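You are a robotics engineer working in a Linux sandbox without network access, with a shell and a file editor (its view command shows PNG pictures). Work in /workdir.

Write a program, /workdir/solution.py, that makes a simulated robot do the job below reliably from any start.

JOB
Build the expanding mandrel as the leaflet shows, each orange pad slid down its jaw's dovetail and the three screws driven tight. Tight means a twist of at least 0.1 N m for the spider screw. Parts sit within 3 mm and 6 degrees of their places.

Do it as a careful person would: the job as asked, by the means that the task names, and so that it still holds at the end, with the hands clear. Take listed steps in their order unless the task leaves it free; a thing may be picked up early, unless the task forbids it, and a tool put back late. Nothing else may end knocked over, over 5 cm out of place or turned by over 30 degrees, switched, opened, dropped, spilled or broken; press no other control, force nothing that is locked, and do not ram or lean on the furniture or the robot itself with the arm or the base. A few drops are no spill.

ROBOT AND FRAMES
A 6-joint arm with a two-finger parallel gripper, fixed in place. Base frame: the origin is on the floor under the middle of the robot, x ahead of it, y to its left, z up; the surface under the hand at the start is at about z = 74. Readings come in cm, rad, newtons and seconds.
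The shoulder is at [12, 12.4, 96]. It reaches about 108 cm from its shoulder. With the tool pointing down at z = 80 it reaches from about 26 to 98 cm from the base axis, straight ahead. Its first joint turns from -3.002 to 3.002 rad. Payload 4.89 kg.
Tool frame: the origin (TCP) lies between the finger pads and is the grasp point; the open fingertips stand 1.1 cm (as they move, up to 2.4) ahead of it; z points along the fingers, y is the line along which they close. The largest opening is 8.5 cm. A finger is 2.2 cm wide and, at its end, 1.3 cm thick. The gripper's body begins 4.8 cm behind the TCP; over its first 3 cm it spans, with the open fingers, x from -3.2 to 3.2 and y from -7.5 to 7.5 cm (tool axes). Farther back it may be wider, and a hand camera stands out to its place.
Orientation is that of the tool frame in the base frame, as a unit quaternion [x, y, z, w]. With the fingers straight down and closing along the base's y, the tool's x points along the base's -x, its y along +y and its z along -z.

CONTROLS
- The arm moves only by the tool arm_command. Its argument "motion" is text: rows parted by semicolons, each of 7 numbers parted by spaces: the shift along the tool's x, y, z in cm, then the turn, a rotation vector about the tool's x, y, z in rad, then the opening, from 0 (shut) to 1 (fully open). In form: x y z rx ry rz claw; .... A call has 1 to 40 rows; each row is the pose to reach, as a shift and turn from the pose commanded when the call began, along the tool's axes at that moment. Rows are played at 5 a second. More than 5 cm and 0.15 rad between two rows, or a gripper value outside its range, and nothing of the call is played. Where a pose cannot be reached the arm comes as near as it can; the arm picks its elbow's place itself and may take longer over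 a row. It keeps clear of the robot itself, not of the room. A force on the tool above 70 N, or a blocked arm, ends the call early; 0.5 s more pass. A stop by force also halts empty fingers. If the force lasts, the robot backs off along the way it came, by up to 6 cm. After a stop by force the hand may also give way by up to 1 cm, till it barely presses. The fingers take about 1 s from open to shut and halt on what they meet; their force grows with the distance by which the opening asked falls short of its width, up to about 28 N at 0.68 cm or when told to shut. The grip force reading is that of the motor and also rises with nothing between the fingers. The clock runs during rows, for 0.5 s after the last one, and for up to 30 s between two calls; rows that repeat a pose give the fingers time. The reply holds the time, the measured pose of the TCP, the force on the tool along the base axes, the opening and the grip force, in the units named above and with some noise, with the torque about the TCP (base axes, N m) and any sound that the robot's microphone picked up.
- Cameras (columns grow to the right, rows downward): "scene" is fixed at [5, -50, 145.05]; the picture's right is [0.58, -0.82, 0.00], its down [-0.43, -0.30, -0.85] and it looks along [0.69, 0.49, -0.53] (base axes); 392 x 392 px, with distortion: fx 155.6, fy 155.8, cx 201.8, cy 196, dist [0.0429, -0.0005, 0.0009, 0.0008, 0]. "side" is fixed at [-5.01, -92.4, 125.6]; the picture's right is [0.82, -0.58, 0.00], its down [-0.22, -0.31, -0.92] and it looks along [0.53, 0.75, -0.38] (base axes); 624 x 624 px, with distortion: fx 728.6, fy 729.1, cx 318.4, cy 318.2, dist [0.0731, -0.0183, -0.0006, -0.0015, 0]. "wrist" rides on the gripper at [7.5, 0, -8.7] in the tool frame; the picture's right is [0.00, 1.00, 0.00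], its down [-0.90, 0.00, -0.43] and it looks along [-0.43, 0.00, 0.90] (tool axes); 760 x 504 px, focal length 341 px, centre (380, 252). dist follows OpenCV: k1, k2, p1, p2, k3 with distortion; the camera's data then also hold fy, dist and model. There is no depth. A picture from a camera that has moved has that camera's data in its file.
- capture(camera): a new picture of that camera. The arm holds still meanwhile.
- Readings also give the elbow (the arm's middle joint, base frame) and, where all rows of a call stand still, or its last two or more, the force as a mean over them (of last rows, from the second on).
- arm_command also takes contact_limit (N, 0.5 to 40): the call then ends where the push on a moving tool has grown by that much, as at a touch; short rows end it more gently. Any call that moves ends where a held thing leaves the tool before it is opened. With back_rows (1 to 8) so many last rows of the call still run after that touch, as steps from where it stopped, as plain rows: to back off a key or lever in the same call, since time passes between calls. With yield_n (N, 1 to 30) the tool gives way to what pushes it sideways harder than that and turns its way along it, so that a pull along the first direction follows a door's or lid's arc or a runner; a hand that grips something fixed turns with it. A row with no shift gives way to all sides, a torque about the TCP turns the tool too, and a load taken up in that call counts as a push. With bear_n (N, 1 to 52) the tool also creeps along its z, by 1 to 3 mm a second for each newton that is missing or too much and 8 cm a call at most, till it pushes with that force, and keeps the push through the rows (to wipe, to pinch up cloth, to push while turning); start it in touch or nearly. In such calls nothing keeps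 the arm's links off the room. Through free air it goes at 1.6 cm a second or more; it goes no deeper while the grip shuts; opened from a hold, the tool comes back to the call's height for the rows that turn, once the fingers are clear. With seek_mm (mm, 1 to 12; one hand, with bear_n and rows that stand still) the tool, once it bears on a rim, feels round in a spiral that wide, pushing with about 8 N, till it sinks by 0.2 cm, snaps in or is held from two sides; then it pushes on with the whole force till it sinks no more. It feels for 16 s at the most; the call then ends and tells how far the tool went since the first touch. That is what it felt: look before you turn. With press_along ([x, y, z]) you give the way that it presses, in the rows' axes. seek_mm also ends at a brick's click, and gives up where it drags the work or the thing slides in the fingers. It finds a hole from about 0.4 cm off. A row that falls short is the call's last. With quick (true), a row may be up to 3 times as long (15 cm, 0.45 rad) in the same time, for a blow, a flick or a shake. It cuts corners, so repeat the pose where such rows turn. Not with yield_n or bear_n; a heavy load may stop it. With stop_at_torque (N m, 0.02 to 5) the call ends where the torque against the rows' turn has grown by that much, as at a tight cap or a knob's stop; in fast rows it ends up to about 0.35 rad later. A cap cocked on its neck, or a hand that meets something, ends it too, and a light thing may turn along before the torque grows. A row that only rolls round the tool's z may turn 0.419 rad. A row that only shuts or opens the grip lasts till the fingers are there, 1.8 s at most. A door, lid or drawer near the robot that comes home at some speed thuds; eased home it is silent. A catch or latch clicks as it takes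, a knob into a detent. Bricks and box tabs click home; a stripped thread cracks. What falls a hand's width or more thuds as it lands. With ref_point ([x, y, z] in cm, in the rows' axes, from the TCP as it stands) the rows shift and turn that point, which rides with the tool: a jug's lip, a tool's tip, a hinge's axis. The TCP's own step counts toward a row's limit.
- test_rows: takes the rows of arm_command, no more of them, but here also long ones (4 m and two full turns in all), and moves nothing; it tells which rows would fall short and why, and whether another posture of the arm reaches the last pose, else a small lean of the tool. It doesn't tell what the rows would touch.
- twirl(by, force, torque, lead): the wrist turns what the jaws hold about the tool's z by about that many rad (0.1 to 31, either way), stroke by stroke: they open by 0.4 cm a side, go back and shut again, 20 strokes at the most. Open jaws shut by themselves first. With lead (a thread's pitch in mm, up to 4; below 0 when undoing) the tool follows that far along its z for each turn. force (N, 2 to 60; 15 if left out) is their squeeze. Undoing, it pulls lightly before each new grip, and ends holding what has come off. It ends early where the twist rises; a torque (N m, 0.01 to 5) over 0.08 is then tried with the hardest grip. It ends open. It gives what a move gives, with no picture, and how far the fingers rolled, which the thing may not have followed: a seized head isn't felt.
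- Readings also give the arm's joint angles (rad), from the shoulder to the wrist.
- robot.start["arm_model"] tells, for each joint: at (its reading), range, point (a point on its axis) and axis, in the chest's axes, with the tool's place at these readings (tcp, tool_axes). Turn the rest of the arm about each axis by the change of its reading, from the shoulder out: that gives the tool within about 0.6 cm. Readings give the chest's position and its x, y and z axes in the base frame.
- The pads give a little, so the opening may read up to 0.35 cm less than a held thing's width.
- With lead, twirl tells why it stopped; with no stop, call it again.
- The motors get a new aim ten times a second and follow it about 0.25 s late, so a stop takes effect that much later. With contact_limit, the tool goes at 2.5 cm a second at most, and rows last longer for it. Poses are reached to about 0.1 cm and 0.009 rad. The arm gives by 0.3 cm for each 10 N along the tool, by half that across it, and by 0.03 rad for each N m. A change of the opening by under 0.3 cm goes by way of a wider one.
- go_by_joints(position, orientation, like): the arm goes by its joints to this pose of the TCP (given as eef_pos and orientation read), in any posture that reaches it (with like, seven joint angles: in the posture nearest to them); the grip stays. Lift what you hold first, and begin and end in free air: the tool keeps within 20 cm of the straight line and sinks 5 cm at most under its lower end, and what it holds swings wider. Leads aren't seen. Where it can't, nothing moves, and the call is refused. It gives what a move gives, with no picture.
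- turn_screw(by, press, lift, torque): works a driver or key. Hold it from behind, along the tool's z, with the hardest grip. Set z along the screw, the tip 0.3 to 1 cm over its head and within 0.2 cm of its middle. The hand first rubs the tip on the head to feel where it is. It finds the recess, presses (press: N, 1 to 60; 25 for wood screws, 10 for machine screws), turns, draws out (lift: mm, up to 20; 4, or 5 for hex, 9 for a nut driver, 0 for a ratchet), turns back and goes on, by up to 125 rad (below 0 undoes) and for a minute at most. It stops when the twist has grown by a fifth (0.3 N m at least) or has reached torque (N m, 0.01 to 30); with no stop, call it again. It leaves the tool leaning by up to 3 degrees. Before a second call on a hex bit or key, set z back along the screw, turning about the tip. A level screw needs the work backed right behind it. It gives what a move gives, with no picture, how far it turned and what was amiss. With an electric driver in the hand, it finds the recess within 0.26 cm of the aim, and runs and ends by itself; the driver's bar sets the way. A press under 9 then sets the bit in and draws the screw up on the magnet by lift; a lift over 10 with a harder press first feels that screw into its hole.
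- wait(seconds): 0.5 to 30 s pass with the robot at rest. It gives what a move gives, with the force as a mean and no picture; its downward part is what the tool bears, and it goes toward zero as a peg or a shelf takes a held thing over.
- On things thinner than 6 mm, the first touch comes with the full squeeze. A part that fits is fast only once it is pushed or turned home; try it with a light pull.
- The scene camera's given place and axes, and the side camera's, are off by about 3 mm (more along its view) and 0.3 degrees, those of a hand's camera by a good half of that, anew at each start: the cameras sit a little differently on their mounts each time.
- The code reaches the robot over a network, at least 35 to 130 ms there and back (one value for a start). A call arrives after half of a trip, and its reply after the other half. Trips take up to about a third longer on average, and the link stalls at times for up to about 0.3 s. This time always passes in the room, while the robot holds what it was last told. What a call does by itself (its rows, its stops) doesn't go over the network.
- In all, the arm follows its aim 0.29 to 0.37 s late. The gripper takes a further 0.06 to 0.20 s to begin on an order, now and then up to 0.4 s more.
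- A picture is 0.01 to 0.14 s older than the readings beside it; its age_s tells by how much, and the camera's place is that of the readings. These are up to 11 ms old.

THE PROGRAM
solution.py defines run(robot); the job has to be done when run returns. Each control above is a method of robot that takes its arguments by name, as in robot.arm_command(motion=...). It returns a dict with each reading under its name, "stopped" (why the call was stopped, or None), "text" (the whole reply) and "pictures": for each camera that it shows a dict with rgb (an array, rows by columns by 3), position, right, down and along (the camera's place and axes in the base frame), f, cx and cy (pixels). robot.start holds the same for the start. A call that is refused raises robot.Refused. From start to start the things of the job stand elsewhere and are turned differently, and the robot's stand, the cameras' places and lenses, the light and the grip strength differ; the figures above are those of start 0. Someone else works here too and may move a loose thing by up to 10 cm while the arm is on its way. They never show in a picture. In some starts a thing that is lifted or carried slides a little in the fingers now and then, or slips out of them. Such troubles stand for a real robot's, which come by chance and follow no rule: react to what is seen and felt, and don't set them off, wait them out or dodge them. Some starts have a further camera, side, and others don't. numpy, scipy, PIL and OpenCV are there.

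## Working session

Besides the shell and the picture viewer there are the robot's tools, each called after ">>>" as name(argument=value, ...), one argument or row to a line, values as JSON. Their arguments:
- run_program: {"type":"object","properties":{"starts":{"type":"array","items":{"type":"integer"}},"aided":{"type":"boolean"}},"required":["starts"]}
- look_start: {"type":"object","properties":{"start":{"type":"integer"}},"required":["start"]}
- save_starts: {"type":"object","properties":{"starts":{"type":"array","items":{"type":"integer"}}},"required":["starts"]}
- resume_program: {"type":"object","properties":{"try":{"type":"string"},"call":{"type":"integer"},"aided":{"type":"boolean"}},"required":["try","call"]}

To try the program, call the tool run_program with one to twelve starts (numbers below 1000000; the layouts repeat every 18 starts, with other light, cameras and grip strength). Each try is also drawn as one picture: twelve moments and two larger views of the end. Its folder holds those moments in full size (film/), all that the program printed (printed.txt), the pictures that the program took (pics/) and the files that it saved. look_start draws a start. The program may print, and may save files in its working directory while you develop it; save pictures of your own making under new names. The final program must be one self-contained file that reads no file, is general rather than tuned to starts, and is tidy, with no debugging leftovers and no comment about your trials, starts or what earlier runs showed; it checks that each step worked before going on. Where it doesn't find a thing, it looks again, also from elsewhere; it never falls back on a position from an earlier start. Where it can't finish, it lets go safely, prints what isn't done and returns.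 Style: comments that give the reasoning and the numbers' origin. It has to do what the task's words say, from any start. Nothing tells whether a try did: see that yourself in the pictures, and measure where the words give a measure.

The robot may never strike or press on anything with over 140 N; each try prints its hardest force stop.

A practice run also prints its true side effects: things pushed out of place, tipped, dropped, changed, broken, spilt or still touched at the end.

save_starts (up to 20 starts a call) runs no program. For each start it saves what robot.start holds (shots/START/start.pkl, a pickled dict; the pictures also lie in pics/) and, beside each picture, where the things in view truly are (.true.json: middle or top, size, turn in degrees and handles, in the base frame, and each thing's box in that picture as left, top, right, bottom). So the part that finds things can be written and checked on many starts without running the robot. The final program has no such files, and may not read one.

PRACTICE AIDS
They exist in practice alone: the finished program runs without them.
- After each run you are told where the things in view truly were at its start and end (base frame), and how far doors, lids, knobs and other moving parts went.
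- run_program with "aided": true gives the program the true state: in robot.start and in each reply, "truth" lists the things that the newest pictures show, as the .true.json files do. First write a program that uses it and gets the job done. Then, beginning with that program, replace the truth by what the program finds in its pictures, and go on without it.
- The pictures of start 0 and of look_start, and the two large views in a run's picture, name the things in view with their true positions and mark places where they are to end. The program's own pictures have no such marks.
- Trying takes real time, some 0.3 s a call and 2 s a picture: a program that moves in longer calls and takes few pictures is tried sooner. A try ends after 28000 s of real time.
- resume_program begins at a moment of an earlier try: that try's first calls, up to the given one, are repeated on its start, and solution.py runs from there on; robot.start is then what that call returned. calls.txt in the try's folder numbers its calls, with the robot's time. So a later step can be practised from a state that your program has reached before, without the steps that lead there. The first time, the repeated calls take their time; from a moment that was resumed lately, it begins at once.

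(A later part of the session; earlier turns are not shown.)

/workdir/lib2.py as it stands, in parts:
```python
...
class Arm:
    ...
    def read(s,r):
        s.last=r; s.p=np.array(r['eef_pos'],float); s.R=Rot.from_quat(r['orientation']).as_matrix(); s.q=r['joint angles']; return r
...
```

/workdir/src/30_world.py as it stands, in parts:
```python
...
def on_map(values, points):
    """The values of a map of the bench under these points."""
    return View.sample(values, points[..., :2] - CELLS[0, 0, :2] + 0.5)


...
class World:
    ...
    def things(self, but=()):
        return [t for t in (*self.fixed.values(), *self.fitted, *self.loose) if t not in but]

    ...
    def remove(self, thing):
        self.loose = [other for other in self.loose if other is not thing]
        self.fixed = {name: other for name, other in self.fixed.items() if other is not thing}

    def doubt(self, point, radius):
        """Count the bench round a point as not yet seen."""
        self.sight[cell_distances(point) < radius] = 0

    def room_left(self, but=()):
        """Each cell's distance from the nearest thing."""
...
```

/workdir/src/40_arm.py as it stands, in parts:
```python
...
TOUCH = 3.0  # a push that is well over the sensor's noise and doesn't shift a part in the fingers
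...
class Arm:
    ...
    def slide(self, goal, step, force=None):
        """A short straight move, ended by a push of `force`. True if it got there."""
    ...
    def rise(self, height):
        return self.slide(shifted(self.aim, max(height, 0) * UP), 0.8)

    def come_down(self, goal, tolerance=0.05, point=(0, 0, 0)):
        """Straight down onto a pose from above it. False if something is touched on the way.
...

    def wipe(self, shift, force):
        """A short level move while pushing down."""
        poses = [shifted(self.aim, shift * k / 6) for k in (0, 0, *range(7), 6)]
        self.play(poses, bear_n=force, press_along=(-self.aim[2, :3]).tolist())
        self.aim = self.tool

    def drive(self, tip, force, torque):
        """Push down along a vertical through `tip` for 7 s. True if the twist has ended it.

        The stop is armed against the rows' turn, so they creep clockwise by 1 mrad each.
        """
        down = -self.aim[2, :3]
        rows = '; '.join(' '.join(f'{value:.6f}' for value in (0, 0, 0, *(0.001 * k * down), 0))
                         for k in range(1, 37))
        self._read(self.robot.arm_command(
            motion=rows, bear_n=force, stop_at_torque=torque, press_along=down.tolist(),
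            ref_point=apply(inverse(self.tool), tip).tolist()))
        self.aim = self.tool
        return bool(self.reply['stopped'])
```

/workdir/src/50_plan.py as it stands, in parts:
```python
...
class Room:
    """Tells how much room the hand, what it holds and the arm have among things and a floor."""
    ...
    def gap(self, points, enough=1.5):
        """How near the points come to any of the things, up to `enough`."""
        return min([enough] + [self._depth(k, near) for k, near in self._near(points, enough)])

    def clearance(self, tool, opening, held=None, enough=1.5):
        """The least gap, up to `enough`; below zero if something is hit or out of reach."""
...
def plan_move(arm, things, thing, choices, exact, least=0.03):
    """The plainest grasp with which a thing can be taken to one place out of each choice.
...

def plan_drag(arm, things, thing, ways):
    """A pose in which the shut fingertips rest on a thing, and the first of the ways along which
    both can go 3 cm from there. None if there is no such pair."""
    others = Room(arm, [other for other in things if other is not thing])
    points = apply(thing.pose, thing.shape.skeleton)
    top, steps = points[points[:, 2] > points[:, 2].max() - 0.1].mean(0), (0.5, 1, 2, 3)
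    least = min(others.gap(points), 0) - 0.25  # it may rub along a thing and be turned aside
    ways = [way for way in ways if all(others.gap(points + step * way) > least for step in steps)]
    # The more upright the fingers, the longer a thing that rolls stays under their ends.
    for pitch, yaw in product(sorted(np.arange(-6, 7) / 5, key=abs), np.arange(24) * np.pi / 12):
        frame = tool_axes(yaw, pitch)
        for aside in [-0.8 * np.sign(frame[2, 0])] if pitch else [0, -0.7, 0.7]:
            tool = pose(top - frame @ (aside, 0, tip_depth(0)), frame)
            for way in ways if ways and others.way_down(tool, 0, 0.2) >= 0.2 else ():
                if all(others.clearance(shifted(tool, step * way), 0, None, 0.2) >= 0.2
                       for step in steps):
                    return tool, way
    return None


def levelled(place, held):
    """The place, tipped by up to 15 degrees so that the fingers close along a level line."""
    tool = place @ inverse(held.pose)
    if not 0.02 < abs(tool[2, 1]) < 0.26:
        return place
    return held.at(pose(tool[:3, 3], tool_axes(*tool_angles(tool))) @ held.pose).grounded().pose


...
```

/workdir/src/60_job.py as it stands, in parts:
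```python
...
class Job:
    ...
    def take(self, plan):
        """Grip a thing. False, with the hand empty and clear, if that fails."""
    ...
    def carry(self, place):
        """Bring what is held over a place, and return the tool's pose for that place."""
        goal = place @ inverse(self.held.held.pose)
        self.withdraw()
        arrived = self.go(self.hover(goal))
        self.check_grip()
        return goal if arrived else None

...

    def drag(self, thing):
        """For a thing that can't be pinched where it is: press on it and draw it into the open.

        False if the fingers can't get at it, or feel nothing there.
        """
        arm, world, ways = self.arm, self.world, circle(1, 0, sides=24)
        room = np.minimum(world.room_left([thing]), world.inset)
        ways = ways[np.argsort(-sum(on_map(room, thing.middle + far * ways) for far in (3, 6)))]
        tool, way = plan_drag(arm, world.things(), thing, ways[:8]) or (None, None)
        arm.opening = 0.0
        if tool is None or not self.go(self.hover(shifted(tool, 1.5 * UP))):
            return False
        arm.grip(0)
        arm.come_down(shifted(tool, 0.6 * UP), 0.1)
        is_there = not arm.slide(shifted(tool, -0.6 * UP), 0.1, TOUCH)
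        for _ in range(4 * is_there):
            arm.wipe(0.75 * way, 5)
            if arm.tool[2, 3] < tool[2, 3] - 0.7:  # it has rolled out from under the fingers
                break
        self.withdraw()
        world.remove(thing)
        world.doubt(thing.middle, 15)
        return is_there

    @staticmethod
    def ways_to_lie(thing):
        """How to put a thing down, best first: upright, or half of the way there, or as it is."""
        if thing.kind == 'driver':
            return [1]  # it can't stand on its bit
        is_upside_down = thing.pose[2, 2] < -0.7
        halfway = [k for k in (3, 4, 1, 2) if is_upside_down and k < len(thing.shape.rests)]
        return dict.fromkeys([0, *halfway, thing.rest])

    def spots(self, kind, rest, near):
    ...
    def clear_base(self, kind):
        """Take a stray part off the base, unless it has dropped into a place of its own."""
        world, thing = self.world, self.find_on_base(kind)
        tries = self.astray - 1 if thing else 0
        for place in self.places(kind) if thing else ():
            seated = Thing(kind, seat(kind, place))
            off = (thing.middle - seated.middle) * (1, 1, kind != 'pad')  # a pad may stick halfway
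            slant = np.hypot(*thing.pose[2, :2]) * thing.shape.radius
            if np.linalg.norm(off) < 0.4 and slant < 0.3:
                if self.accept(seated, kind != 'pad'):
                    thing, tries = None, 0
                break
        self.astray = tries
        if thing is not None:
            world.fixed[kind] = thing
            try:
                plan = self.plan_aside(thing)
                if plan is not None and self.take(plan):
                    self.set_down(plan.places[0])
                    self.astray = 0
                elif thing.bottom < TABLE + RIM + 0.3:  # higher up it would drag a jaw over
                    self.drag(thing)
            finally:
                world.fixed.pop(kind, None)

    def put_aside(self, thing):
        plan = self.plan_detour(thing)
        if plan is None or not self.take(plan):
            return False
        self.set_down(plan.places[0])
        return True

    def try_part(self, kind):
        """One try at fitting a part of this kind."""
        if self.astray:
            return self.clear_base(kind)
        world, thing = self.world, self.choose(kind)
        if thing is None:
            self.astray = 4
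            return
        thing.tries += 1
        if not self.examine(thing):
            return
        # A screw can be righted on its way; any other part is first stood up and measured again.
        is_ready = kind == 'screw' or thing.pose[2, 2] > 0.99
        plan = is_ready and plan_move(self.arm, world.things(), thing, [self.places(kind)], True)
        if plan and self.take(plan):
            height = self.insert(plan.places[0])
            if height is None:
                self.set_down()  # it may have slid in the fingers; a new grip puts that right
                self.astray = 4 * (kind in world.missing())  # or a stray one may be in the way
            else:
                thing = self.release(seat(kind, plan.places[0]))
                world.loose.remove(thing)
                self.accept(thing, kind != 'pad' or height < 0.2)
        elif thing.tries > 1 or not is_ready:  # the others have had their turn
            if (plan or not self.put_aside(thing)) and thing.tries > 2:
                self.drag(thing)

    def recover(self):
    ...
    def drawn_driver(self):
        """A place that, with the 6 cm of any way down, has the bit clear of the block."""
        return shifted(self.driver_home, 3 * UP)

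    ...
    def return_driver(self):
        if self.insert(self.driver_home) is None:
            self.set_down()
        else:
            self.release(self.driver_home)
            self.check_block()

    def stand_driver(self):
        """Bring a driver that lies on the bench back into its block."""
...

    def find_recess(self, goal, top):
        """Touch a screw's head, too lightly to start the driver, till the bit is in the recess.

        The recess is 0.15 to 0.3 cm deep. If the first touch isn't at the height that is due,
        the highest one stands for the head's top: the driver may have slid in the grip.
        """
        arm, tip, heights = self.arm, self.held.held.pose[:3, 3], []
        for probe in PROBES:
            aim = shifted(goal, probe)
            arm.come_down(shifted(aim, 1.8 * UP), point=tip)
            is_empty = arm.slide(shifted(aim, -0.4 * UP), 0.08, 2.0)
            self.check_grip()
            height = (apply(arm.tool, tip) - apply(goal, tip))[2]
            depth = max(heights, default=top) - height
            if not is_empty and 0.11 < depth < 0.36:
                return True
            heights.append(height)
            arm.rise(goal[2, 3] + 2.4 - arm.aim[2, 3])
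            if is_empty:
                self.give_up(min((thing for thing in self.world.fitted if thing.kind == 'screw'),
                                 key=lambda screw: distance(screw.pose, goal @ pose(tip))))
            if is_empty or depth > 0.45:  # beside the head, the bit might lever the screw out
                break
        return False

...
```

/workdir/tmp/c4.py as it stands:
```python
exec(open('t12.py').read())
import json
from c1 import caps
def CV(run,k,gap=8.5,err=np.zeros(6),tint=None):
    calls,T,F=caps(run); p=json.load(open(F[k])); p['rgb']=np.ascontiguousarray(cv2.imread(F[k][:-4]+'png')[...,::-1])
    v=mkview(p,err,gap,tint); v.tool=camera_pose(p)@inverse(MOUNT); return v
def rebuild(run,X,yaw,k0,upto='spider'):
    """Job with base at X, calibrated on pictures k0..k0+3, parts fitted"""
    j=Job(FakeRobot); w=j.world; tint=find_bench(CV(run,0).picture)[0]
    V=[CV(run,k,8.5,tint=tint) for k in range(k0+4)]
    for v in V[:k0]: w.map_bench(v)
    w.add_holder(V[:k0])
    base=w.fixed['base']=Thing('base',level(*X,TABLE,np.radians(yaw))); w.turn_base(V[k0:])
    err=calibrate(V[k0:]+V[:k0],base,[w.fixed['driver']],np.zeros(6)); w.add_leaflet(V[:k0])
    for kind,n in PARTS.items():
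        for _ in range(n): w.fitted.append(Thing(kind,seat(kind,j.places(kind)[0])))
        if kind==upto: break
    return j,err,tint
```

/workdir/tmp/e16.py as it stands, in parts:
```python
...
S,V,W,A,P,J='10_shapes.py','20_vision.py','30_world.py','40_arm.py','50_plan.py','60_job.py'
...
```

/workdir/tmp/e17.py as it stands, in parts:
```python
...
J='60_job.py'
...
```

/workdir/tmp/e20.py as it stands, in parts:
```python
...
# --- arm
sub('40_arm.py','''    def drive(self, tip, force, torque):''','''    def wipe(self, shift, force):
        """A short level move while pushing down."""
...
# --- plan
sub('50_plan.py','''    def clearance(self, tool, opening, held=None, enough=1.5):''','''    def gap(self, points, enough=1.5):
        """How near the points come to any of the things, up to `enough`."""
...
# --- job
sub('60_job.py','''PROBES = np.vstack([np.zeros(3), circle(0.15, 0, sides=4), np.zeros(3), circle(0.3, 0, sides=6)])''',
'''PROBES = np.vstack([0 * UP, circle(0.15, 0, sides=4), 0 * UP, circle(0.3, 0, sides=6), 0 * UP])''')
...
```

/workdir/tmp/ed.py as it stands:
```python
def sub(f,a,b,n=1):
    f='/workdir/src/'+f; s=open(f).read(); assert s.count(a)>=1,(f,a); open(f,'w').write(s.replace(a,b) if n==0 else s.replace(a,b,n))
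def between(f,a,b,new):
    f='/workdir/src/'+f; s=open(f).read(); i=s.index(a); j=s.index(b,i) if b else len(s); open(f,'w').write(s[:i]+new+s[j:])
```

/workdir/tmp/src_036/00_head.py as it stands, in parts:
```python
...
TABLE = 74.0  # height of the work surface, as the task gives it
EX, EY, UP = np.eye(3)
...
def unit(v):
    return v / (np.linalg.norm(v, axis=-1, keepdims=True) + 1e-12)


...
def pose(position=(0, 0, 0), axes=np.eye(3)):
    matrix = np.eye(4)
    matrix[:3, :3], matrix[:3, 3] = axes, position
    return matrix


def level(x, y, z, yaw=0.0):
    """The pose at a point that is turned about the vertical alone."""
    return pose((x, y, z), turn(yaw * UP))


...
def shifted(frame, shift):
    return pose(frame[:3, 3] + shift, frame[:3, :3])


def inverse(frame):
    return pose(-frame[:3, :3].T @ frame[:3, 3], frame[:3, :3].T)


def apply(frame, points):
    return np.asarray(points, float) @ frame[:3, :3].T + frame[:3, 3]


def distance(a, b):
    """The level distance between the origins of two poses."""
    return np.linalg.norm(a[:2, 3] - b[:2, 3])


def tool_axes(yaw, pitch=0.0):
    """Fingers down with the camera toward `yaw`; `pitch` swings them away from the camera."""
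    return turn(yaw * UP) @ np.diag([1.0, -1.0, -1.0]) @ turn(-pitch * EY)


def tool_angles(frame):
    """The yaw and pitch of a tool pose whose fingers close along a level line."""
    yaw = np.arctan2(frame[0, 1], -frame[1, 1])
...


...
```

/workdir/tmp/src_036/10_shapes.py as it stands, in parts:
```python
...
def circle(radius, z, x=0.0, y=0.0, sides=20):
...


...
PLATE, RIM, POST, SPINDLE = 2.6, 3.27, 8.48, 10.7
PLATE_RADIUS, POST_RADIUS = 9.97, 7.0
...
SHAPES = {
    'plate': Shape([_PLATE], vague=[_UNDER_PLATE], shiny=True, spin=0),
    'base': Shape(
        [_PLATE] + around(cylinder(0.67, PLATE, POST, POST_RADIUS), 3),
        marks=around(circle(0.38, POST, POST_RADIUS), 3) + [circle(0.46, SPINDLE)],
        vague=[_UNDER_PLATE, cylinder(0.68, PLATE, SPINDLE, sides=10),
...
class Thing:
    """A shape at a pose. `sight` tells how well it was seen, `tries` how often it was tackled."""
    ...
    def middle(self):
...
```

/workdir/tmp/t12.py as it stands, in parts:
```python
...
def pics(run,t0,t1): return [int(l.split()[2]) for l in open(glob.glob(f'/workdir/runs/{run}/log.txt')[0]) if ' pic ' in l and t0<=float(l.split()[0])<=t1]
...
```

```bash
cd /workdir/tmp; cat > e21.py <<'EOF'
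from ed import *
between('40_arm.py','    def wipe(self','    def drive(self','')
between('50_plan.py','def plan_drag(','def levelled(','''def plan_stroke(room, grasp, screw, ways, aside):
    """How the held driver's bit can get behind a screw and push it, a little aside of its middle.

    It gives the driver's pose behind the screw and the first of the ways that it can go, or None.
    """
    def is_free(shift):
        return room.clearance(shifted(tool, shift), grasp.width, grasp.held, 0.2) >= 0.2

    points, pitch = apply(screw.pose, screw.shape.skeleton), tool_angles(grasp.tool)[1]
    for lean, way in product((0, 0.2, -0.2, 0.35, -0.35), ways):  # leaning, it gets under an edge
        side = np.cross(UP, unit(way))
        spot = screw.middle + aside * side
        met = points[abs((points - spot) @ side) < 0.6]
        spot -= unit(way) * (((spot - met) @ unit(way)).max(initial=0) + 0.55)
        spot[2] = screw.bottom + 0.35
        for yaw in np.arange(12) * np.pi / 6:
            place = pose(spot, tool_axes(yaw, pitch + lean) @ grasp.held.pose[:3, :3])
            tool = place @ inverse(grasp.held.pose)
            if all(is_free(k * step) for k in range(8) for step in (way / 7, place[:3, 2])):
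                return place, way
    return None


''')
between('60_job.py','    def drag(self, thing):','    @staticmethod\n    def ways_to_lie','')
sub('60_job.py','''                elif thing.bottom < TABLE + RIM + 0.3:  # higher up it would drag a jaw over
                    self.drag(thing)
''','''                elif kind == 'screw':
                    self.rake(thing)
''')
sub('60_job.py','''            if (plan or not self.put_aside(thing)) and thing.tries > 2:
                self.drag(thing)
''','''            if (plan or not self.put_aside(thing)) and kind == 'screw' and thing.tries > 2:
                self.rake(thing)
''')
sub('60_job.py','''    def find_recess(self, goal, top):''','''    def rake(self, screw):
        """Push a screw that the fingers can't get at into the open, with the driver's thin bit."""
        arm, world, ways = self.arm, self.world, circle(1, 0, sides=24)
        if 'driver' not in world.fixed:
            return self.stand_driver()
        driver, base = world.fixed['driver'], world.fixed['base']
        plan = plan_move(arm, world.things(), driver, [[self.drawn_driver()]], True)
        space = np.minimum(world.room_left([screw]), world.inset)
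        ways = ways[np.argsort(-sum(on_map(space, screw.middle + far * ways) for far in (3, 6)))]
        ways = ways[:10] * max(3.5, PLATE_RADIUS + 2.5 - distance(pose(screw.middle), base.pose))
        # The screw may swing round the bit, so there is a stroke to either side as well.
        room = Room(arm, world.things([screw, driver]))
        strokes = [stroke for aside in (0, 0.7, -0.7) * bool(plan)
                   if (stroke := plan_stroke(room, plan.grasp, screw, ways, aside))]
        if not strokes or not self.take(plan):
            return
        world.doubt(screw.middle, 15)
        for place, way in strokes:
            axis = place[:3, 2]
            entry = self.carry(shifted(place, 7 * axis))
            if entry is not None:
                arm.come_down(entry, point=self.held.held.pose[:3, 3])
                if arm.slide(shifted(entry, -5.5 * axis), 0.3, 2.0):
                    arm.slide(shifted(entry, -8 * axis), 0.1, 2.0)
                arm.rise(0.15)  # just off the ground that it has felt
                arm.slide(shifted(arm.aim, way), 0.15, TOUCH)
                arm.slide(shifted(arm.aim, (entry[2, 3] - arm.aim[2, 3]) * axis), 0.5, TOUCH)
        world.remove(screw)
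        self.return_driver()

    def find_recess(self, goal, top):''')
EOF
python3 e21.py; cd ..; ./build.sh dev; cd tmp; cat > t79.py <<'EOF'
exec(open('c4.py').read())
from multiprocessing import Pool
run=sys.argv[4]; v=P(run,pics(run,0,9999)[-2]); j=J(v); w=j.world; base=w.fixed['base']; w.loose=[]
driver=w.fixed['driver']=Thing('driver',j.driver_home); plan=plan_move(j.arm,w.things(),driver,[[j.drawn_driver()]],True); print(tool_angles(plan.grasp.tool),len(w.fitted))
def one(i):
    rng=np.random.default_rng(i); room=Room(j.arm,w.things([driver]))
    while True:
        r,a=np.sqrt(rng.uniform(*np.square(R))),rng.uniform(0,6.3); z=PLATE*(r<9.8)
        s=Thing('screw',base.pose@level(r*np.cos(a),r*np.sin(a),z,rng.uniform(0,6.3))@pose(-SHAPES['screw'].rests[1][:3,:3]@SHAPES['screw'].middle*(1,1,0))@SHAPES['screw'].rests[1])
        if room.gap(apply(s.pose,s.shape.skeleton)+.05*UP)>0: break
    t0=time.time(); ways=circle(1,0,sides=24); rm=np.minimum(w.room_left([s]),w.inset)
    ways=ways[np.argsort(-sum(on_map(rm,s.middle+f*ways) for f in (3,6)))][:10]*max(3.5,PLATE_RADIUS+2.5-r)
    D=[plan_stroke(room,plan.grasp,s,ways,x) for x in (0,.7,-.7)]
    a=np.degrees(a)%120; a=a-120*(a>60)
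    return f"r{r:.1f} a{a:.0f} "+' '.join('%.0f/%.0f'%(np.degrees(np.arccos(min(1,d[0][2,2]))),np.degrees(np.arccos(min(1,unit(d[1])@unit((s.middle-base.middle)*(1,1,0)))))) if d else '--' for d in D)+f' {time.time()-t0:.0f}s'
R=(float(sys.argv[1]),float(sys.argv[2]))
with Pool(2) as p: print(*sorted(p.map(one,range(int(sys.argv[3])))),sep='; ')
EOF
time OMP_NUM_THREADS=1 timeout 500 python3 t79.py 5 11.5 40 035_start234
```

```text
2428 solution.py
(np.float64(-3.1391616692410445), np.float64(0.0)) 18
r10.0 a-1 20/71 0/56 0/34 1s; r10.0 a-7 -- -- 20/77 3s; r10.0 a-8 11/70 0/50 0/40 1s; r10.0 a54 0/80 0/40 0/50 1s; r10.1 a54 -- 20/58 0/77 2s; r10.3 a-44 0/64 0/19 0/56 0s; r10.4 a-46 -- 0/64 0/71 1s; r10.4 a18 -- -- -- 4s; r10.5 a-46 0/59 0/44 0/31 0s; r10.5 a43 11/73 0/62 0/58 1s; r10.6 a52 0/79 0/26 0/49 1s; r10.7 a10 0/69 0/51 0/54 0s; r10.8 a-41 -- 0/68 11/67 1s; r10.8 a58 0/50 0/40 0/20 0s; r10.9 a-52 -- 0/64 0/71 1s; r10.9 a31 0/56 0/86 0/56 0s; r11.0 a21 -- 11/64 0/71 2s; r11.0 a24 0/64 0/64 0/64 0s; r11.2 a-55 0/3 0/3 0/3 0s; r11.2 a11 0/77 0/77 0/77 0s; r11.2 a35 0/82 11/53 0/52 1s; r11.2 a54 0/85 0/50 0/70 1s; r11.3 a-45 0/28 -- 0/13 2s; r11.3 a-7 11/85 11/50 0/55 2s; r11.3 a2 11/74 0/59 0/61 1s; r7.0 a-12 -- -- -- 5s; r7.3 a-12 -- -- -- 5s; r7.3 a47 0/7 0/8 -- 3s; r7.4 a-48 0/10 0/10 0/10 0s; r7.4 a46 0/9 0/9 -- 3s; r8.1 a-4 0/60 0/45 0/45 0s; r8.7 a58 0/1 0/1 0/1 0s; r8.8 a49 0/8 0/8 -- 4s; r9.5 a1 0/35 0/5 0/40 1s; r9.6 a-10 0/4 0/4 0/19 0s; r9.6 a13 0/9 20/21 0/51 2s; r9.7 a46 0/16 0/16 0/44 0s; r9.7 a55 0/5 0/5 11/20 1s; r9.8 a42 -- -- 20/73 3s; r9.9 a-49 0/85 0/55 0/35 1s
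real	0m32.917s
user	0m56.300s
sys	0m0.311s
```

```bash
cd /workdir && cat build.sh && wc -l src/* && ls runs | tail -15 && cat src/dev.py
```

```text
#!/bin/sh
cd /workdir; cat src/[0-8]*.py > solution.py; [ "$1" = dev ] && cat src/dev.py >> solution.py; python3 -c "import ast;ast.parse(open('solution.py').read())"; wc -l solution.py
    97 src/00_head.py
   262 src/10_shapes.py
   315 src/20_vision.py
   106 src/25_fallen.py
   308 src/30_world.py
   168 src/40_arm.py
   293 src/50_plan.py
   793 src/60_job.py
    86 src/dev.py
  2428 total
035_start230
035_start232
035_start234
036_start1008
036_start1009
036_start1010
036_start1011
036_start1013
036_start1015
036_start1016
036_start1018
036_start1019
036_start1022
036_start1024
036_start1025


# ======================= DEV HOOKS (not in the final program) =======================
import pickle as _pk, time as _tm, traceback as _tb
np.set_printoptions(suppress=True, precision=2, linewidth=200)
_LOG = open('log.txt', 'w'); _S = {'n': 0, 'depth': 0, 'job': None, 'truth': None}
def _log(*a):
    j = _S['job']; print('%5.0f' % (j.arm.reply['t'] if j else 0), ' ' * _S['depth'], *a, file=_LOG, flush=True)
def _yaw(p): return np.degrees(np.arctan2(p[1, 0], p[0, 0]))
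def _fmt(x):
    if isinstance(x, Thing): return '<%s %s y%.1f r%d s%.0f>' % (x.kind, x.pose[:3, 3], _yaw(x.pose), x.rest, x.sight)
    if isinstance(x, Plan): return 'Plan(%s cost%.1f open%.1f pitch%.1f)' % (x.thing.kind, x.grasp.cost, x.grasp.opening, tool_angles(x.grasp.tool)[1])
    if isinstance(x, np.ndarray) and x.shape == (4, 4): return '%s' % x[:3, 3]
    if isinstance(x, View): return 'pic%d' % x.n
    if isinstance(x, (bool, np.bool_, str, float, int, type(None))): return '%.2f' % x if isinstance(x, float) else str(x)
    return '.'
def _wrap(cls, name, before=True):
    f = getattr(cls, name)
    def g(self, *a, **k):
        if before: _log('>', name, *map(_fmt, a))
        _S['depth'] += 1
        try: r = f(self, *a, **k)
        finally: _S['depth'] -= 1
        _log('<', name, *([] if before else map(_fmt, a)), '=', _fmt(r)); return r
    setattr(cls, name, g)
for _n in ('try_part', 'search_bench', 'plan_detour', 'set_down', 'recover', 'drive', 'stand_driver', 'check_block', 'clear_base', 'find_on_base'): _wrap(Job, _n)
for _n in ('examine', 'take', 'is_in_place', 'insert', 'confirm', 'press_home', 'find_recess', 'accept'): _wrap(Job, _n, False)
def _state(w): return {'fixed': [(k, t.pose.copy()) for k, t in w.fixed.items()], 'fitted': [(t.kind, t.pose.copy()) for t in w.fitted],
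                       'loose': [(t.kind, t.pose.copy(), t.rest, t.sight) for t in w.loose], 'bare': np.packbits(w.bare)}
def _picture(self):
    r = self.robot.capture(camera='wrist'); p = r['pictures']['wrist']; _S['n'] += 1; _S['truth'] = r.get('truth')
    if self.tint is None: self.tint = find_bench(p)[0]; _log('tint', self.tint)
    _pk.dump({'picture': dict(p, rgb=cv2.imencode('.png', p['rgb'])[1]), 'truth': r.get('truth'), 'gap': self.arm.gap, 'tool': self.arm.tool, 'error': self.mount_error, 'tint': self.tint, 'world': _state(self.world),
              'held': self.held and (self.held.held.kind, self.held.held.pose)}, open('p%03d.pkl' % _S['n'], 'wb'))
    v = View(p, self.tint, self.free_pixels(self.arm.gap), self.mount_error); v.n = _S['n']; _log('pic', v.n, self.arm.tool[:3, 3], np.array(tool_angles(self.arm.tool))); return v
Job.picture = _picture
_play = Arm.play
_LIMIT = 2400
def _p(self, poses, **o):
    if self.reply['t'] - self.robot.start['t'] > _LIMIT: raise RuntimeError('dev time limit')
    r = _play(self, poses, **o); rep = self.reply
    extra = [l for l in rep['text'].split('\n') if 'reach' in l or 'sound' in l or 'heard' in l]
    if not r or extra: _log('stop', self.tool[:3, 3], 'goal', poses[-1][:3, 3], rep['contact_force'], 'gap', self.gap, (rep['stopped'] or '')[:(22 if "row's line" in (rep['stopped'] or '') else 150)], extra or '')
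    return r
Arm.play = _p
_drive = Arm.drive
def _d(self, *a):
    r = _drive(self, *a); _log('drove', self.tool[:3, 3], self.reply['contact_force'], self.reply['ft_torque'], self.reply['stopped'], [l for l in self.reply['text'].split('\n') if 'sound' in l or 'heard' in l]); return r
Arm.drive = _d
_see = World.see
def _s(self, view):
    old = {id(t): _fmt(t) for t in self.loose}; t0 = _tm.process_time(); _see(self, view); new = {id(t): _fmt(t) for t in self.loose}
    _log('see %.1fs' % (_tm.process_time() - t0), *['+' + s for k, s in new.items() if k not in old], *['-' + s for k, s in old.items() if k not in new])
World.see = _s
_fit = fit
def fit(view, thing, *a, **k):
    import sys
    p = thing.pose; r = _fit(view, thing, *a, **k); who = sys._getframe(1).f_code.co_name
    if who not in ('search', '<listcomp>', 'refine'): _log('fit', who, _fmt(thing), 'moved', thing.pose[:3, 3] - p[:3, 3], '%.1fdeg' % np.degrees(angle_between(p, thing.pose)), 'sup %.2f' % r)
    return r
_pm = plan_move
def plan_move(arm, things, thing, *a):
    t0 = _tm.process_time(); r = _pm(arm, things, thing, *a); _log('plan', _fmt(thing), _fmt(r), '%.1fs' % (_tm.process_time() - t0)); return r
_ff = Job.find_fixtures
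def _f(self):
    _ff(self); _log('fixtures', self.mount_error * (1, 1, 1, 1e3, 1e3, 1e3), *map(_fmt, self.world.fixed.values()))
Job.find_fixtures = _f
_route = Room.route
def _r(self, *a):
    t0 = _tm.process_time(); r = _route(self, *a); dt = _tm.process_time() - t0
    if r is None or dt > 1.5: _log('route', a[0][:3, 3], a[1][:3, 3], r and len(r), '%.1fs' % dt)
    return r
Room.route = _r
_init = Job.__init__
def _i(self, robot): _init(self, robot); _S['job'] = self
Job.__init__ = _i
_run = run
def run(robot):
    try: _run(robot)
    except Exception: _log(_tb.format_exc()); print(_tb.format_exc()[-600:])
    j = _S['job']; _log('end cpu %.0f' % _tm.process_time(), j.mount_error * (1, 1, 1, 1e3, 1e3, 1e3), *map(_fmt, j.world.things())); _LOG.close()
_ms = World.settle
def _m(self, views, t):
    t0 = _tm.process_time(); t.sight = 0; r = _ms(self, views, t); _log('settle', t.sight > 0, _fmt(t), 'tilt %.0f' % np.degrees(np.arccos(min(1, t.pose[2, 2]))), t.middle, '%.0fs' % (_tm.process_time() - t0),
        [(x['centre'], x['tilt'], x['yaw']) for x in _S['truth'] or [] if np.linalg.norm(np.array(x['centre']) - t.middle) < 3]); return r
World.settle = _m
```

```bash
cd /workdir && cat src/60_job.py | head -420
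```

```text
# ---------------------------------------------------------------------------------------------
# The job
# ---------------------------------------------------------------------------------------------

SPRING_DROP = 0.8  # the spring is let go this high, or the gripper's palm would meet the spindle
# For each kind: how far over its seat it first meets anything, and how far over its seat it may
# be let go. Spring and cone slide down the spindle by themselves once they are well onto it.
SEATING = {'spring': (SPINDLE - PLATE - SPRING_DROP, 3.0), 'jaw': (RIM - PLATE, 0.25),
           'pad': (3.4, 1.7), 'cone': (6.3, 3.0), 'spider': (SPINDLE - POST, 0.3),
           'screw': (0.8, 0.3), 'driver': (HOLDER - 0.5, 1.5)}
# Shifts in a part's own x and y by which it feels for an opening; the fits have 0.1 cm of play.
NUDGES = np.array([(0, 0), (0.12, 0), (-0.12, 0), (0, 0.1), (0, -0.1),
                   (0.24, 0), (-0.24, 0), (0, 0.2), (0, -0.2)])
# Where the bit feels for a screw's recess, which takes it from within 0.18 cm.
PROBES = np.vstack([0 * UP, circle(0.15, 0, sides=4), 0 * UP, circle(0.3, 0, sides=6), 0 * UP])
PUSH = 8.0  # overcomes the friction of a sliding fit; from 10 N on a part tips in the fingers
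PAD_OFFSET = 2.55  # from a jaw's middle to its pad's, with the groove clear of the rail's top
SCREW_SET = POST - 0.18  # height of the tip of a screw that is set into its hole
BIT_HOME = POST + EYE + 0.02  # height of the bit's tip in a screw that is tight
HEAD_TOP = 0.9  # how far over BIT_HOME the bit is when it rests on top of a started screw
TALLEST_PART = 4.3

# A picture of the base, with the tool's pose and opening and the parts that were then fitted.
Record = namedtuple('Record', 'picture tool opening fitted')


def seat(kind, place):
    """Where a part ends that is let go at a place."""
    return shifted(place, -SPRING_DROP * (kind == 'spring') * UP)


class Job:
    def __init__(self, robot):
        self.robot, self.arm, self.world = robot, Arm(robot), World()
        self.lens = robot.start['pictures']['wrist']
        self.mount = inverse(self.arm.tool) @ camera_pose(self.lens)
        self.mount_error, self.tint = np.zeros(6), None
        self.held = None  # the Grasp of what is in the hand
        self.driver_home = None  # the driver's pose in its block
        self.slack = dict.fromkeys(range(3), HEAD_TOP)  # by post: the heads that are not yet down
        self.records = []
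        self.astray = 0  # how often yet to look on the base for a part that went astray
        self.vain_searches = 0  # of the bench, one after another

    # ---- Moving and looking -----------------------------------------------------------------

    def airspace(self):
        """Paths stay over the height of a part, as one may have been moved out of sight."""
        return Room(self.arm, self.world.things(), TABLE + TALLEST_PART)

    def hand(self):
        """The hand's opening, and what it holds."""
        return (self.arm.gap, self.held.held) if self.held else (self.arm.opening, None)

    def go(self, goal):
        """Travel to a pose. False, with no move, if there is no free path."""
        corners = self.airspace().route(self.arm.aim, goal, *self.hand())
        if corners is not None:
            self.arm.travel(corners)
        return corners is not None

    def hover(self, tool):
        return self.airspace().hover(tool, *self.hand())

    def withdraw(self):
        """Straight up, till the hand is clear of everything."""
        if self.airspace().clearance(self.arm.aim, *self.hand()) < 1:
            if not self.arm.rise(self.hover(self.arm.aim)[2, 3] - self.arm.aim[2, 3]):
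                raise Stopped(self.arm.reply['stopped'] or 'out of reach')

    def free_pixels(self, gap):
        hand = Thing('hand', pose(), shape=hand_shape(round(min(gap, FULLY_OPEN), 1)))
        return Camera(self.lens, self.mount).unhidden(hand)

    def picture(self):
        picture = self.robot.capture(camera='wrist')['pictures']['wrist']
        if self.tint is None:
            self.tint = find_bench(picture)[0]
        return View(picture, self.tint, self.free_pixels(self.arm.gap), self.mount_error)

    def look(self, points, reach, shun, but=()):
        """A picture of the points from about `reach` cm, and from another side than those shunned.

        The side that it takes is added to `shun`.
        """
        self.withdraw()
        room, things, free = self.airspace(), self.world.things(but), self.free_pixels(self.arm.gap)
        facing, options = tool_angles(self.arm.aim)[0], []
        veers = np.arange(-5, 7) * np.pi / 6
        for veer, pitch, farther in product(veers, (0, 0.35, 0.7), (1, 1.3, 1.7)):
            camera = pose(axes=tool_axes(facing + veer, pitch)) @ self.mount
            ray = camera[:3, :3] @ unit(np.array([0, -0.12, 1]))  # a little over the fingers
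            camera[:3, 3] = points.mean(0) - farther * reach * ray
            tool = camera @ inverse(self.mount)
            if self.arm.posture(tool) is not None:
                seen = Camera(self.lens, camera, free).shows(points)
                seen[seen] = ~hidden(things, camera[:3, 3], points[seen])
                # A thing stands out best against the bare bench.
                backed = hidden(things, camera[:3, 3], 1.3 * points[seen] - 0.3 * camera[:3, 3])
                cost = (0.15 * abs(veer) + pitch + 1.5 * farther
                        - (4 * seen.sum() - 0.7 * backed.sum()) / len(points))
                cost += 2 * sum(abs(wrap(facing + veer - yaw)) < 1.3 for yaw in shun)
                options.append((cost, tool))
        for _, tool in sorted(options, key=lambda option: option[0]):
            if min(room.clearance(tool, gap) for gap in (0, 4, FULLY_OPEN)) > 1.2 and self.go(tool):
                shun.append(tool_angles(tool)[0])
                return self.picture()
        return None

    def look_at(self, thing, shun, farther=1.0):
        points = apply(thing.pose, thing.shape.skeleton)
        upper = points[points[:, 2] > thing.middle[2] - 0.5]
        reach = farther * max(21, 2.8 * thing.shape.radius)  # 21 cm: 16 px to the cm
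        return self.look(upper[::len(upper) // 60 + 1], reach, shun, [thing])

    def record(self, view):
        self.records.append(
            Record(view.picture, self.arm.aim, self.arm.opening, list(self.world.fitted)))

    # ---- Finding things ---------------------------------------------------------------------

    def scan(self, veer, bearing):
        """Pictures from high over the bench: from a bearing to its left end, then to its right.

        The camera looks ahead, so the arm goes only where it has seen the bench go on.
        """
        arm, world, views = self.arm, self.world, []
        height, radii = TABLE + 44, np.arange(30, 121, 5.0)  # well over the driver and the leaflet
        arm.rise(height - arm.aim[2, 3])
        for side in (1, -1):
            for bearing in bearing + side * 0.45 * np.arange(7):
                line = np.array([arm.tool_at(bearing, r, TABLE, 0, 0)[:3, 3] for r in radii])
                bench = radii[on_map(world.inset, line) > 0]
                radius = np.clip(np.median(np.r_[bench, 66]), 48, 74)
                tool = arm.tool_at(bearing, radius, height, bearing - side * veer, -0.1)
                if views and (len(bench) < 5 or bench.min() > 80 or arm.posture(tool) is None):
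                    bearing -= side * 0.45
                    break
                arm.travel([tool])
                views.append(self.picture())
                world.map_bench(views[-1])
        return views

    def find_fixtures(self):
        """Find base, driver and leaflet, and calibrate the camera on the base."""
        world, views = self.world, []
        bearing = self.arm.stance(pose(find_bench(self.robot.start['pictures']['scene'])[1]))[0]
        finders = {'base': world.add_base, 'driver': world.add_holder, 'leaflet': world.add_leaflet}
        for veer in (1.7, 2.5, 1.0):
            views += self.scan(veer, bearing)
            if all(name in world.fixed or find(views) for name, find in finders.items()):
                break
        else:
            unseen = next(name for name in finders if name not in world.fixed)
            raise Failure(f'the {unseen} is not to be seen')
        # From opposite sides an error of the mount shifts the base opposite ways.
        base, shun, close = world.fixed['base'], [], []
        for view in filter(None, (self.look_at(base, shun, far) for far in (1.0, 0.75, 1.0, 0.75))):
            close.append(view)
            self.record(view)
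        plate, others = Thing('plate', base.pose), [world.fixed['driver']]
        error = calibrate(close + views, plate, others, self.mount_error)
        base.pose = plate.pose
        world.turn_base(close)
        self.mount_error = calibrate(close + views, base, others, error)
        for view in close + self.measure_holder():
            world.see(view)

    def measure_holder(self):
        """Close pictures of the driver's block from two sides; the bit stands in its middle."""
        holder, driver, shun = self.world.fixed['holder'], self.world.fixed['driver'], []
        views = [view for view in (self.look_at(holder, shun, 1.2) for _ in range(2)) if view]
        others = self.world.things([holder])
        if not views or [fit(views, holder, reach, others) for reach in (2.0, 0.8)][-1] < 0.4:
            raise Failure("the driver's block can't be made out")
        driver.pose = shifted(holder.pose, 0.5 * UP)
        turn_driver(views, driver, 2)
        self.driver_home = driver.pose
        return views

    def search_bench(self, kinds, focus):
        """Look at stretches not yet seen well, nearest the focus first, till nothing is missing."""
        world = self.world
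        self.withdraw()
        self.arm.opening = FULLY_OPEN  # open fingers hide least
        within = cell_distances(self.arm.shoulder) < 108  # the arm's reach
        nearness = np.exp(-cell_distances(focus) / 25)
        # Two passes, each with its px to the cm and the narrowest strip of cells that counts.
        for sight, width in ((7.5, 2), (11, 1)):
            shun = []
            for _ in range(30):
                if not set(kinds) & set(world.missing()):
                    return
                is_open = within & (world.inset > 1) & (world.room_left() > 0.8)
                unseen = is_open & (world.sight < sight)
                worth = cv2.GaussianBlur(np.float32(opened(unseen, width)), (0, 0), 7)
                worth = worth * nearness * unseen
                if worth.max() < 1e-3:
                    break
                away = cell_distances(CELLS.reshape(-1, 3)[worth.argmax()])
                points = CELLS[unseen & (away < 140 / sight)] + UP
                reach = 0.72 * self.lens['f'] / sight
                view = self.look(points[::len(points) // 150 + 1], reach, shun)
                if view is not None:
                    world.see(view)
                if view is None or len(shun) > 1 or world.sight[away == 0] >= sight:
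                    world.sight[away < 3], shun = np.maximum(world.sight[away < 3], sight), []

    def examine(self, thing):
        """Measure a loose thing from close by. False if it isn't there.

        One side will do for what stands upright. What seems to lie, or has given trouble, may be
        half hidden or propped on something, so it is looked at from three.
        """
        world, shun, views = self.world, [], []
        is_plain = thing.tries < 3 and not world.may_lean(thing.kind, thing.middle)
        for farther in (1.0, 1.2, 1.0):
            view, thing.sight = self.look_at(thing, shun, farther), 0.0
            views += [view] * (view is not None)
            if view and is_plain and not thing.rest:
                world.see(view)
                if thing not in world.loose or thing.sight > 0 and not thing.rest:
                    break
        else:
            world.settle(views, thing)
            for view in views:
                world.see(view)
        if thing in world.loose and not thing.sight:
            world.loose.remove(thing)
        if thing not in world.loose:
            world.doubt(thing.middle, 15)  # a thing may be moved by 10 cm
        return thing in world.loose

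    def choose(self, kind):
        """The next loose part of a kind, after a search if none is known; None if that is in vain.

        Those nearest the base go first, since the growing mandrel leaves them ever less room.
        Those that lie go later, when there is more room to stand them up.
        """
        world, focus, base = self.world, self.arm.aim[:3, 3], self.world.fixed['base']
        if not any(thing.kind == kind and thing.tries < DOUBTFUL for thing in world.loose):
            self.search_bench([kind], focus)
        known = [thing for thing in world.loose if thing.kind == kind]
        self.vain_searches = 0 if known else self.vain_searches + 1
        if self.vain_searches > 2:
            raise Failure(f'a {kind} is not to be found')
        if not known:
            world.doubt(focus, 200)
        return min(known, default=None, key=lambda thing: (
            thing.tries, thing.rest > 0, distance(thing.pose, base.pose)))

    def find_on_base(self, kind):
        """A part of this kind that lies on the base or on the fitted parts, if there is one.

        Once a search of the bench has failed, one on top of a thing near the base counts too.
        """
        world, evidence, shun = self.world, [], []
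        reach = 22 if self.vain_searches else PLATE_RADIUS + 1  # the records show about 22 cm
        base, others = world.fixed['base'], [world.fixed['base']] + world.fitted
        self.withdraw()
        for record in [r for r in self.records if set(r.fitted) <= set(world.fitted)][-6:]:
            self.arm.opening = record.opening
            if self.go(record.tool):
                view = self.picture()
                before = View(record.picture, self.tint, view.free, self.mount_error)
                newer = view.cover(set(world.fitted) - set(record.fitted), 0.3)
                evidence.append((view, changes(before, view) * ~newer))
        hull = evidence and Hull(kind, evidence, base, others, reach)
        if not hull or hull.is_empty:
            return None
        guesses, self.arm.opening = hull.guesses(), FULLY_OPEN
        rough = guesses[0].at(guesses[0].pose)
        seated = (Thing(kind, seat(kind, place)) for place in self.places(kind))
        guesses.append(min(seated, key=lambda thing: np.linalg.norm(thing.middle - hull.peak)))
        world.fixed[kind] = guesses[0]  # the hand has to keep clear of it
        close = [view for view in (self.look_at(guesses[0], shun) for _ in range(3)) if view]
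        del world.fixed[kind]
        views = close + [view for view, _ in evidence]
        thing = best_guess(views, [(refine(views, t, others, FREE), t) for t in guesses], others)
        thing = thing or kind == 'screw' and rough  # its edges may not show against the plate
        if thing and distance(pose(thing.middle), base.pose) < reach + 1 and not any(
                np.linalg.norm(thing.middle - other.middle) < 1.5 for other in world.loose):
            return thing
        return None

    # ---- Taking and putting -----------------------------------------------------------------

    def is_in_place(self, thing):
        """A last look from over the thing: someone may have moved it meanwhile."""
        view, now = self.picture(), thing.at(thing.pose)
        if fit([view], now, 0.5, self.world.things([thing])) < 0.5:  # its edges can't tell
            evidence = self.world.evidence(view, thing.shape.colour, [thing])
            return agreement(view, thing, evidence)[1] < 0.35
        spot = PINCHES[thing.kind][0].spot
        shift = np.linalg.norm(apply(now.pose, spot) - apply(thing.pose, spot))
        # This one steep view can mislead, so it counts for less against repeated measurements.
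        return shift < 0.25 * max(thing.tries, 1)

    def take(self, plan):
        """Grip a thing. False, with the hand empty and clear, if that fails."""
        arm, grasp = self.arm, plan.grasp
        arm.opening = grasp.opening
        if not self.go(self.hover(grasp.tool)) or (
                plan.thing in self.world.loose and not self.is_in_place(plan.thing)):
            return False
        arm.come_down(grasp.tool, 0.1)
        # The fingers centre the thing between them; along them it stays where it was.
        short = (inverse(arm.tool) @ grasp.tool)[:3, 3] * (1, 0, 1)
        # To be put aside, it only has to be held somehow.
        depth, spread = (0.3, 0.35) if grasp.exact else (0.5, 0.4 * grasp.width)
        if np.linalg.norm(short) > depth or abs(arm.grip(0) - grasp.width) > spread:
            arm.grip(grasp.opening)
            self.withdraw()
            return False
        held = grasp.held.at(shifted(grasp.held.pose, short))
        self.held = grasp._replace(width=arm.gap, held=held)
        self.world.remove(plan.thing)
        self.draw_clear()
        return True

    def draw_clear(self):
        """What reaches under the edge of the base's plate is drawn out before it is lifted."""
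        arm, held, base = self.arm, self.held.held, self.world.fixed['base']
        points = apply(arm.tool @ held.pose, held.shape.skeleton) - base.pose[:3, 3]
        nearest = min(points * (1, 1, 0), key=np.linalg.norm)
        under = PLATE_RADIUS + 0.2 - np.linalg.norm(nearest)
        if under > 0 and points[:, 2].min() < 1:
            arm.slide(shifted(arm.aim, under * unit(nearest) + 0.2 * UP), 0.15, PUSH)

    def check_grip(self):
        if self.arm.gap < self.held.width - 0.4:
            raise Stopped('the fingers are empty')

    def carry(self, place):
        """Bring what is held over a place, and return the tool's pose for that place."""
        goal = place @ inverse(self.held.held.pose)
        self.withdraw()
        arrived = self.go(self.hover(goal))
        self.check_grip()
        return goal if arrived else None

    def release(self, place):
        """Let go of what is held, now at that place, and lift the hand clear of it."""
        thing = self.held.held.at(place)
        self.arm.rise(0.05)  # takes the push off
        self.arm.grip(release_gap(self.held))
        self.held = None
        self.world.add(thing)
        self.withdraw()
        return thing

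    def insert(self, place):
        """Lower what is held into its place by feel. How far over its seat it ends, or None."""
        arm, held = self.arm, self.held.held
        entry, slack = SEATING[held.kind]
        goal = self.carry(place)
        if goal is None:
            return None
        arm.come_down(shifted(goal, (entry + 0.3) * UP), point=held.pose[:3, 3])
        # The driver's tip is 18 cm from the grip, so its place is known less well.
        for count, nudge in enumerate(NUDGES * (2.5 if held.kind == 'driver' else 1)):
            aim = shifted(goal, place[:3, :2] @ nudge)
            if any(nudge):
                arm.rise(goal[2, 3] + entry + 0.15 - arm.aim[2, 3])
                arm.slide(shifted(aim, (arm.aim[2, 3] - aim[2, 3]) * UP), 0.15, TOUCH)
            # A long fit is only pushed on once a light touch has found its mouth.
            if entry < 1:
                arm.slide(shifted(aim, -0.4 * UP), 0.1, TOUCH)
            elif arm.slide(shifted(aim, (entry - 0.45) * UP), 0.1, TOUCH):
                arm.slide(shifted(aim, -0.4 * UP), 0.15, PUSH)
            self.check_grip()
            # A jaw that stays short under the rim's top, nudged every way, has slid in the fingers.
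            if arm.tool[2, 3] - goal[2, 3] < (0.54 if held.kind == 'jaw' and count > 3 else slack):
                return arm.tool[2, 3] - goal[2, 3]
        return None

    def press_home(self, pad):
        """Push a pad down with the shut fingertips. True if its top is then where it should be."""
        arm = self.arm
        top = apply(pad.pose, (0.3, 0, 3.4 + tip_depth(0)))
        goal = pose(top, tool_axes(tool_angles(arm.aim)[0]))
        arm.opening = 0.0
        if not self.go(self.hover(shifted(goal, 1.5 * UP))):
            return False
        arm.grip(0)
        arm.slide(shifted(goal, -0.4 * UP), 0.15, PUSH)
        return abs(arm.tool[2, 3] - goal[2, 3]) < 0.25

    @staticmethod
    def ways_to_lie(thing):
        """How to put a thing down, best first: upright, or half of the way there, or as it is."""
        if thing.kind == 'driver':
            return [1]  # it can't stand on its bit
        is_upside_down = thing.pose[2, 2] < -0.7
        halfway = [k for k in (3, 4, 1, 2) if is_upside_down and k < len(thing.shape.rests)]
        return dict.fromkeys([0, *halfway, thing.rest])

    def spots(self, kind, rest, near):
        """Poses, in one way of lying, at a few free spots that the arm reaches with ease."""
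        world, shape = self.world, SHAPES[kind]
        radius = cell_distances(self.arm.shoulder)
        room = np.minimum(world.room_left(), world.inset) * world.bare
        cost = cell_distances(near) + 10 * np.maximum(shape.radius + 6 - room, 0)
        cost[(room < 3) | (radius < 50) | (radius > 80)] = np.inf
        # To stand a lying thing up, the hand leans toward its top: it needs room and reach there.
        points, places = np.vstack([shape.skeleton, 8 * UP, 16 * UP]), []
        while len(places) < 36 and np.isfinite(cost.min()):
            spot = CELLS.reshape(-1, 3)[cost.argmin()]
            cost[cell_distances(spot) < 10] = np.inf
            for place in (frame @ shape.rests[rest] for frame in spins(pose(spot), 12)):
                under = apply(place, points)
                if on_map(room, under).min() > 2 and on_map(radius, under)[-1] < 82:
                    places.append(place)
        return places

    def set_down(self, place=None):
        """Put what is held on the bench, at the given place or a free one."""
        arm, held = self.arm, self.held.held
        for _ in range(3):
            for rest in self.ways_to_lie(held.at(self.held.tool @ held.pose)):
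```

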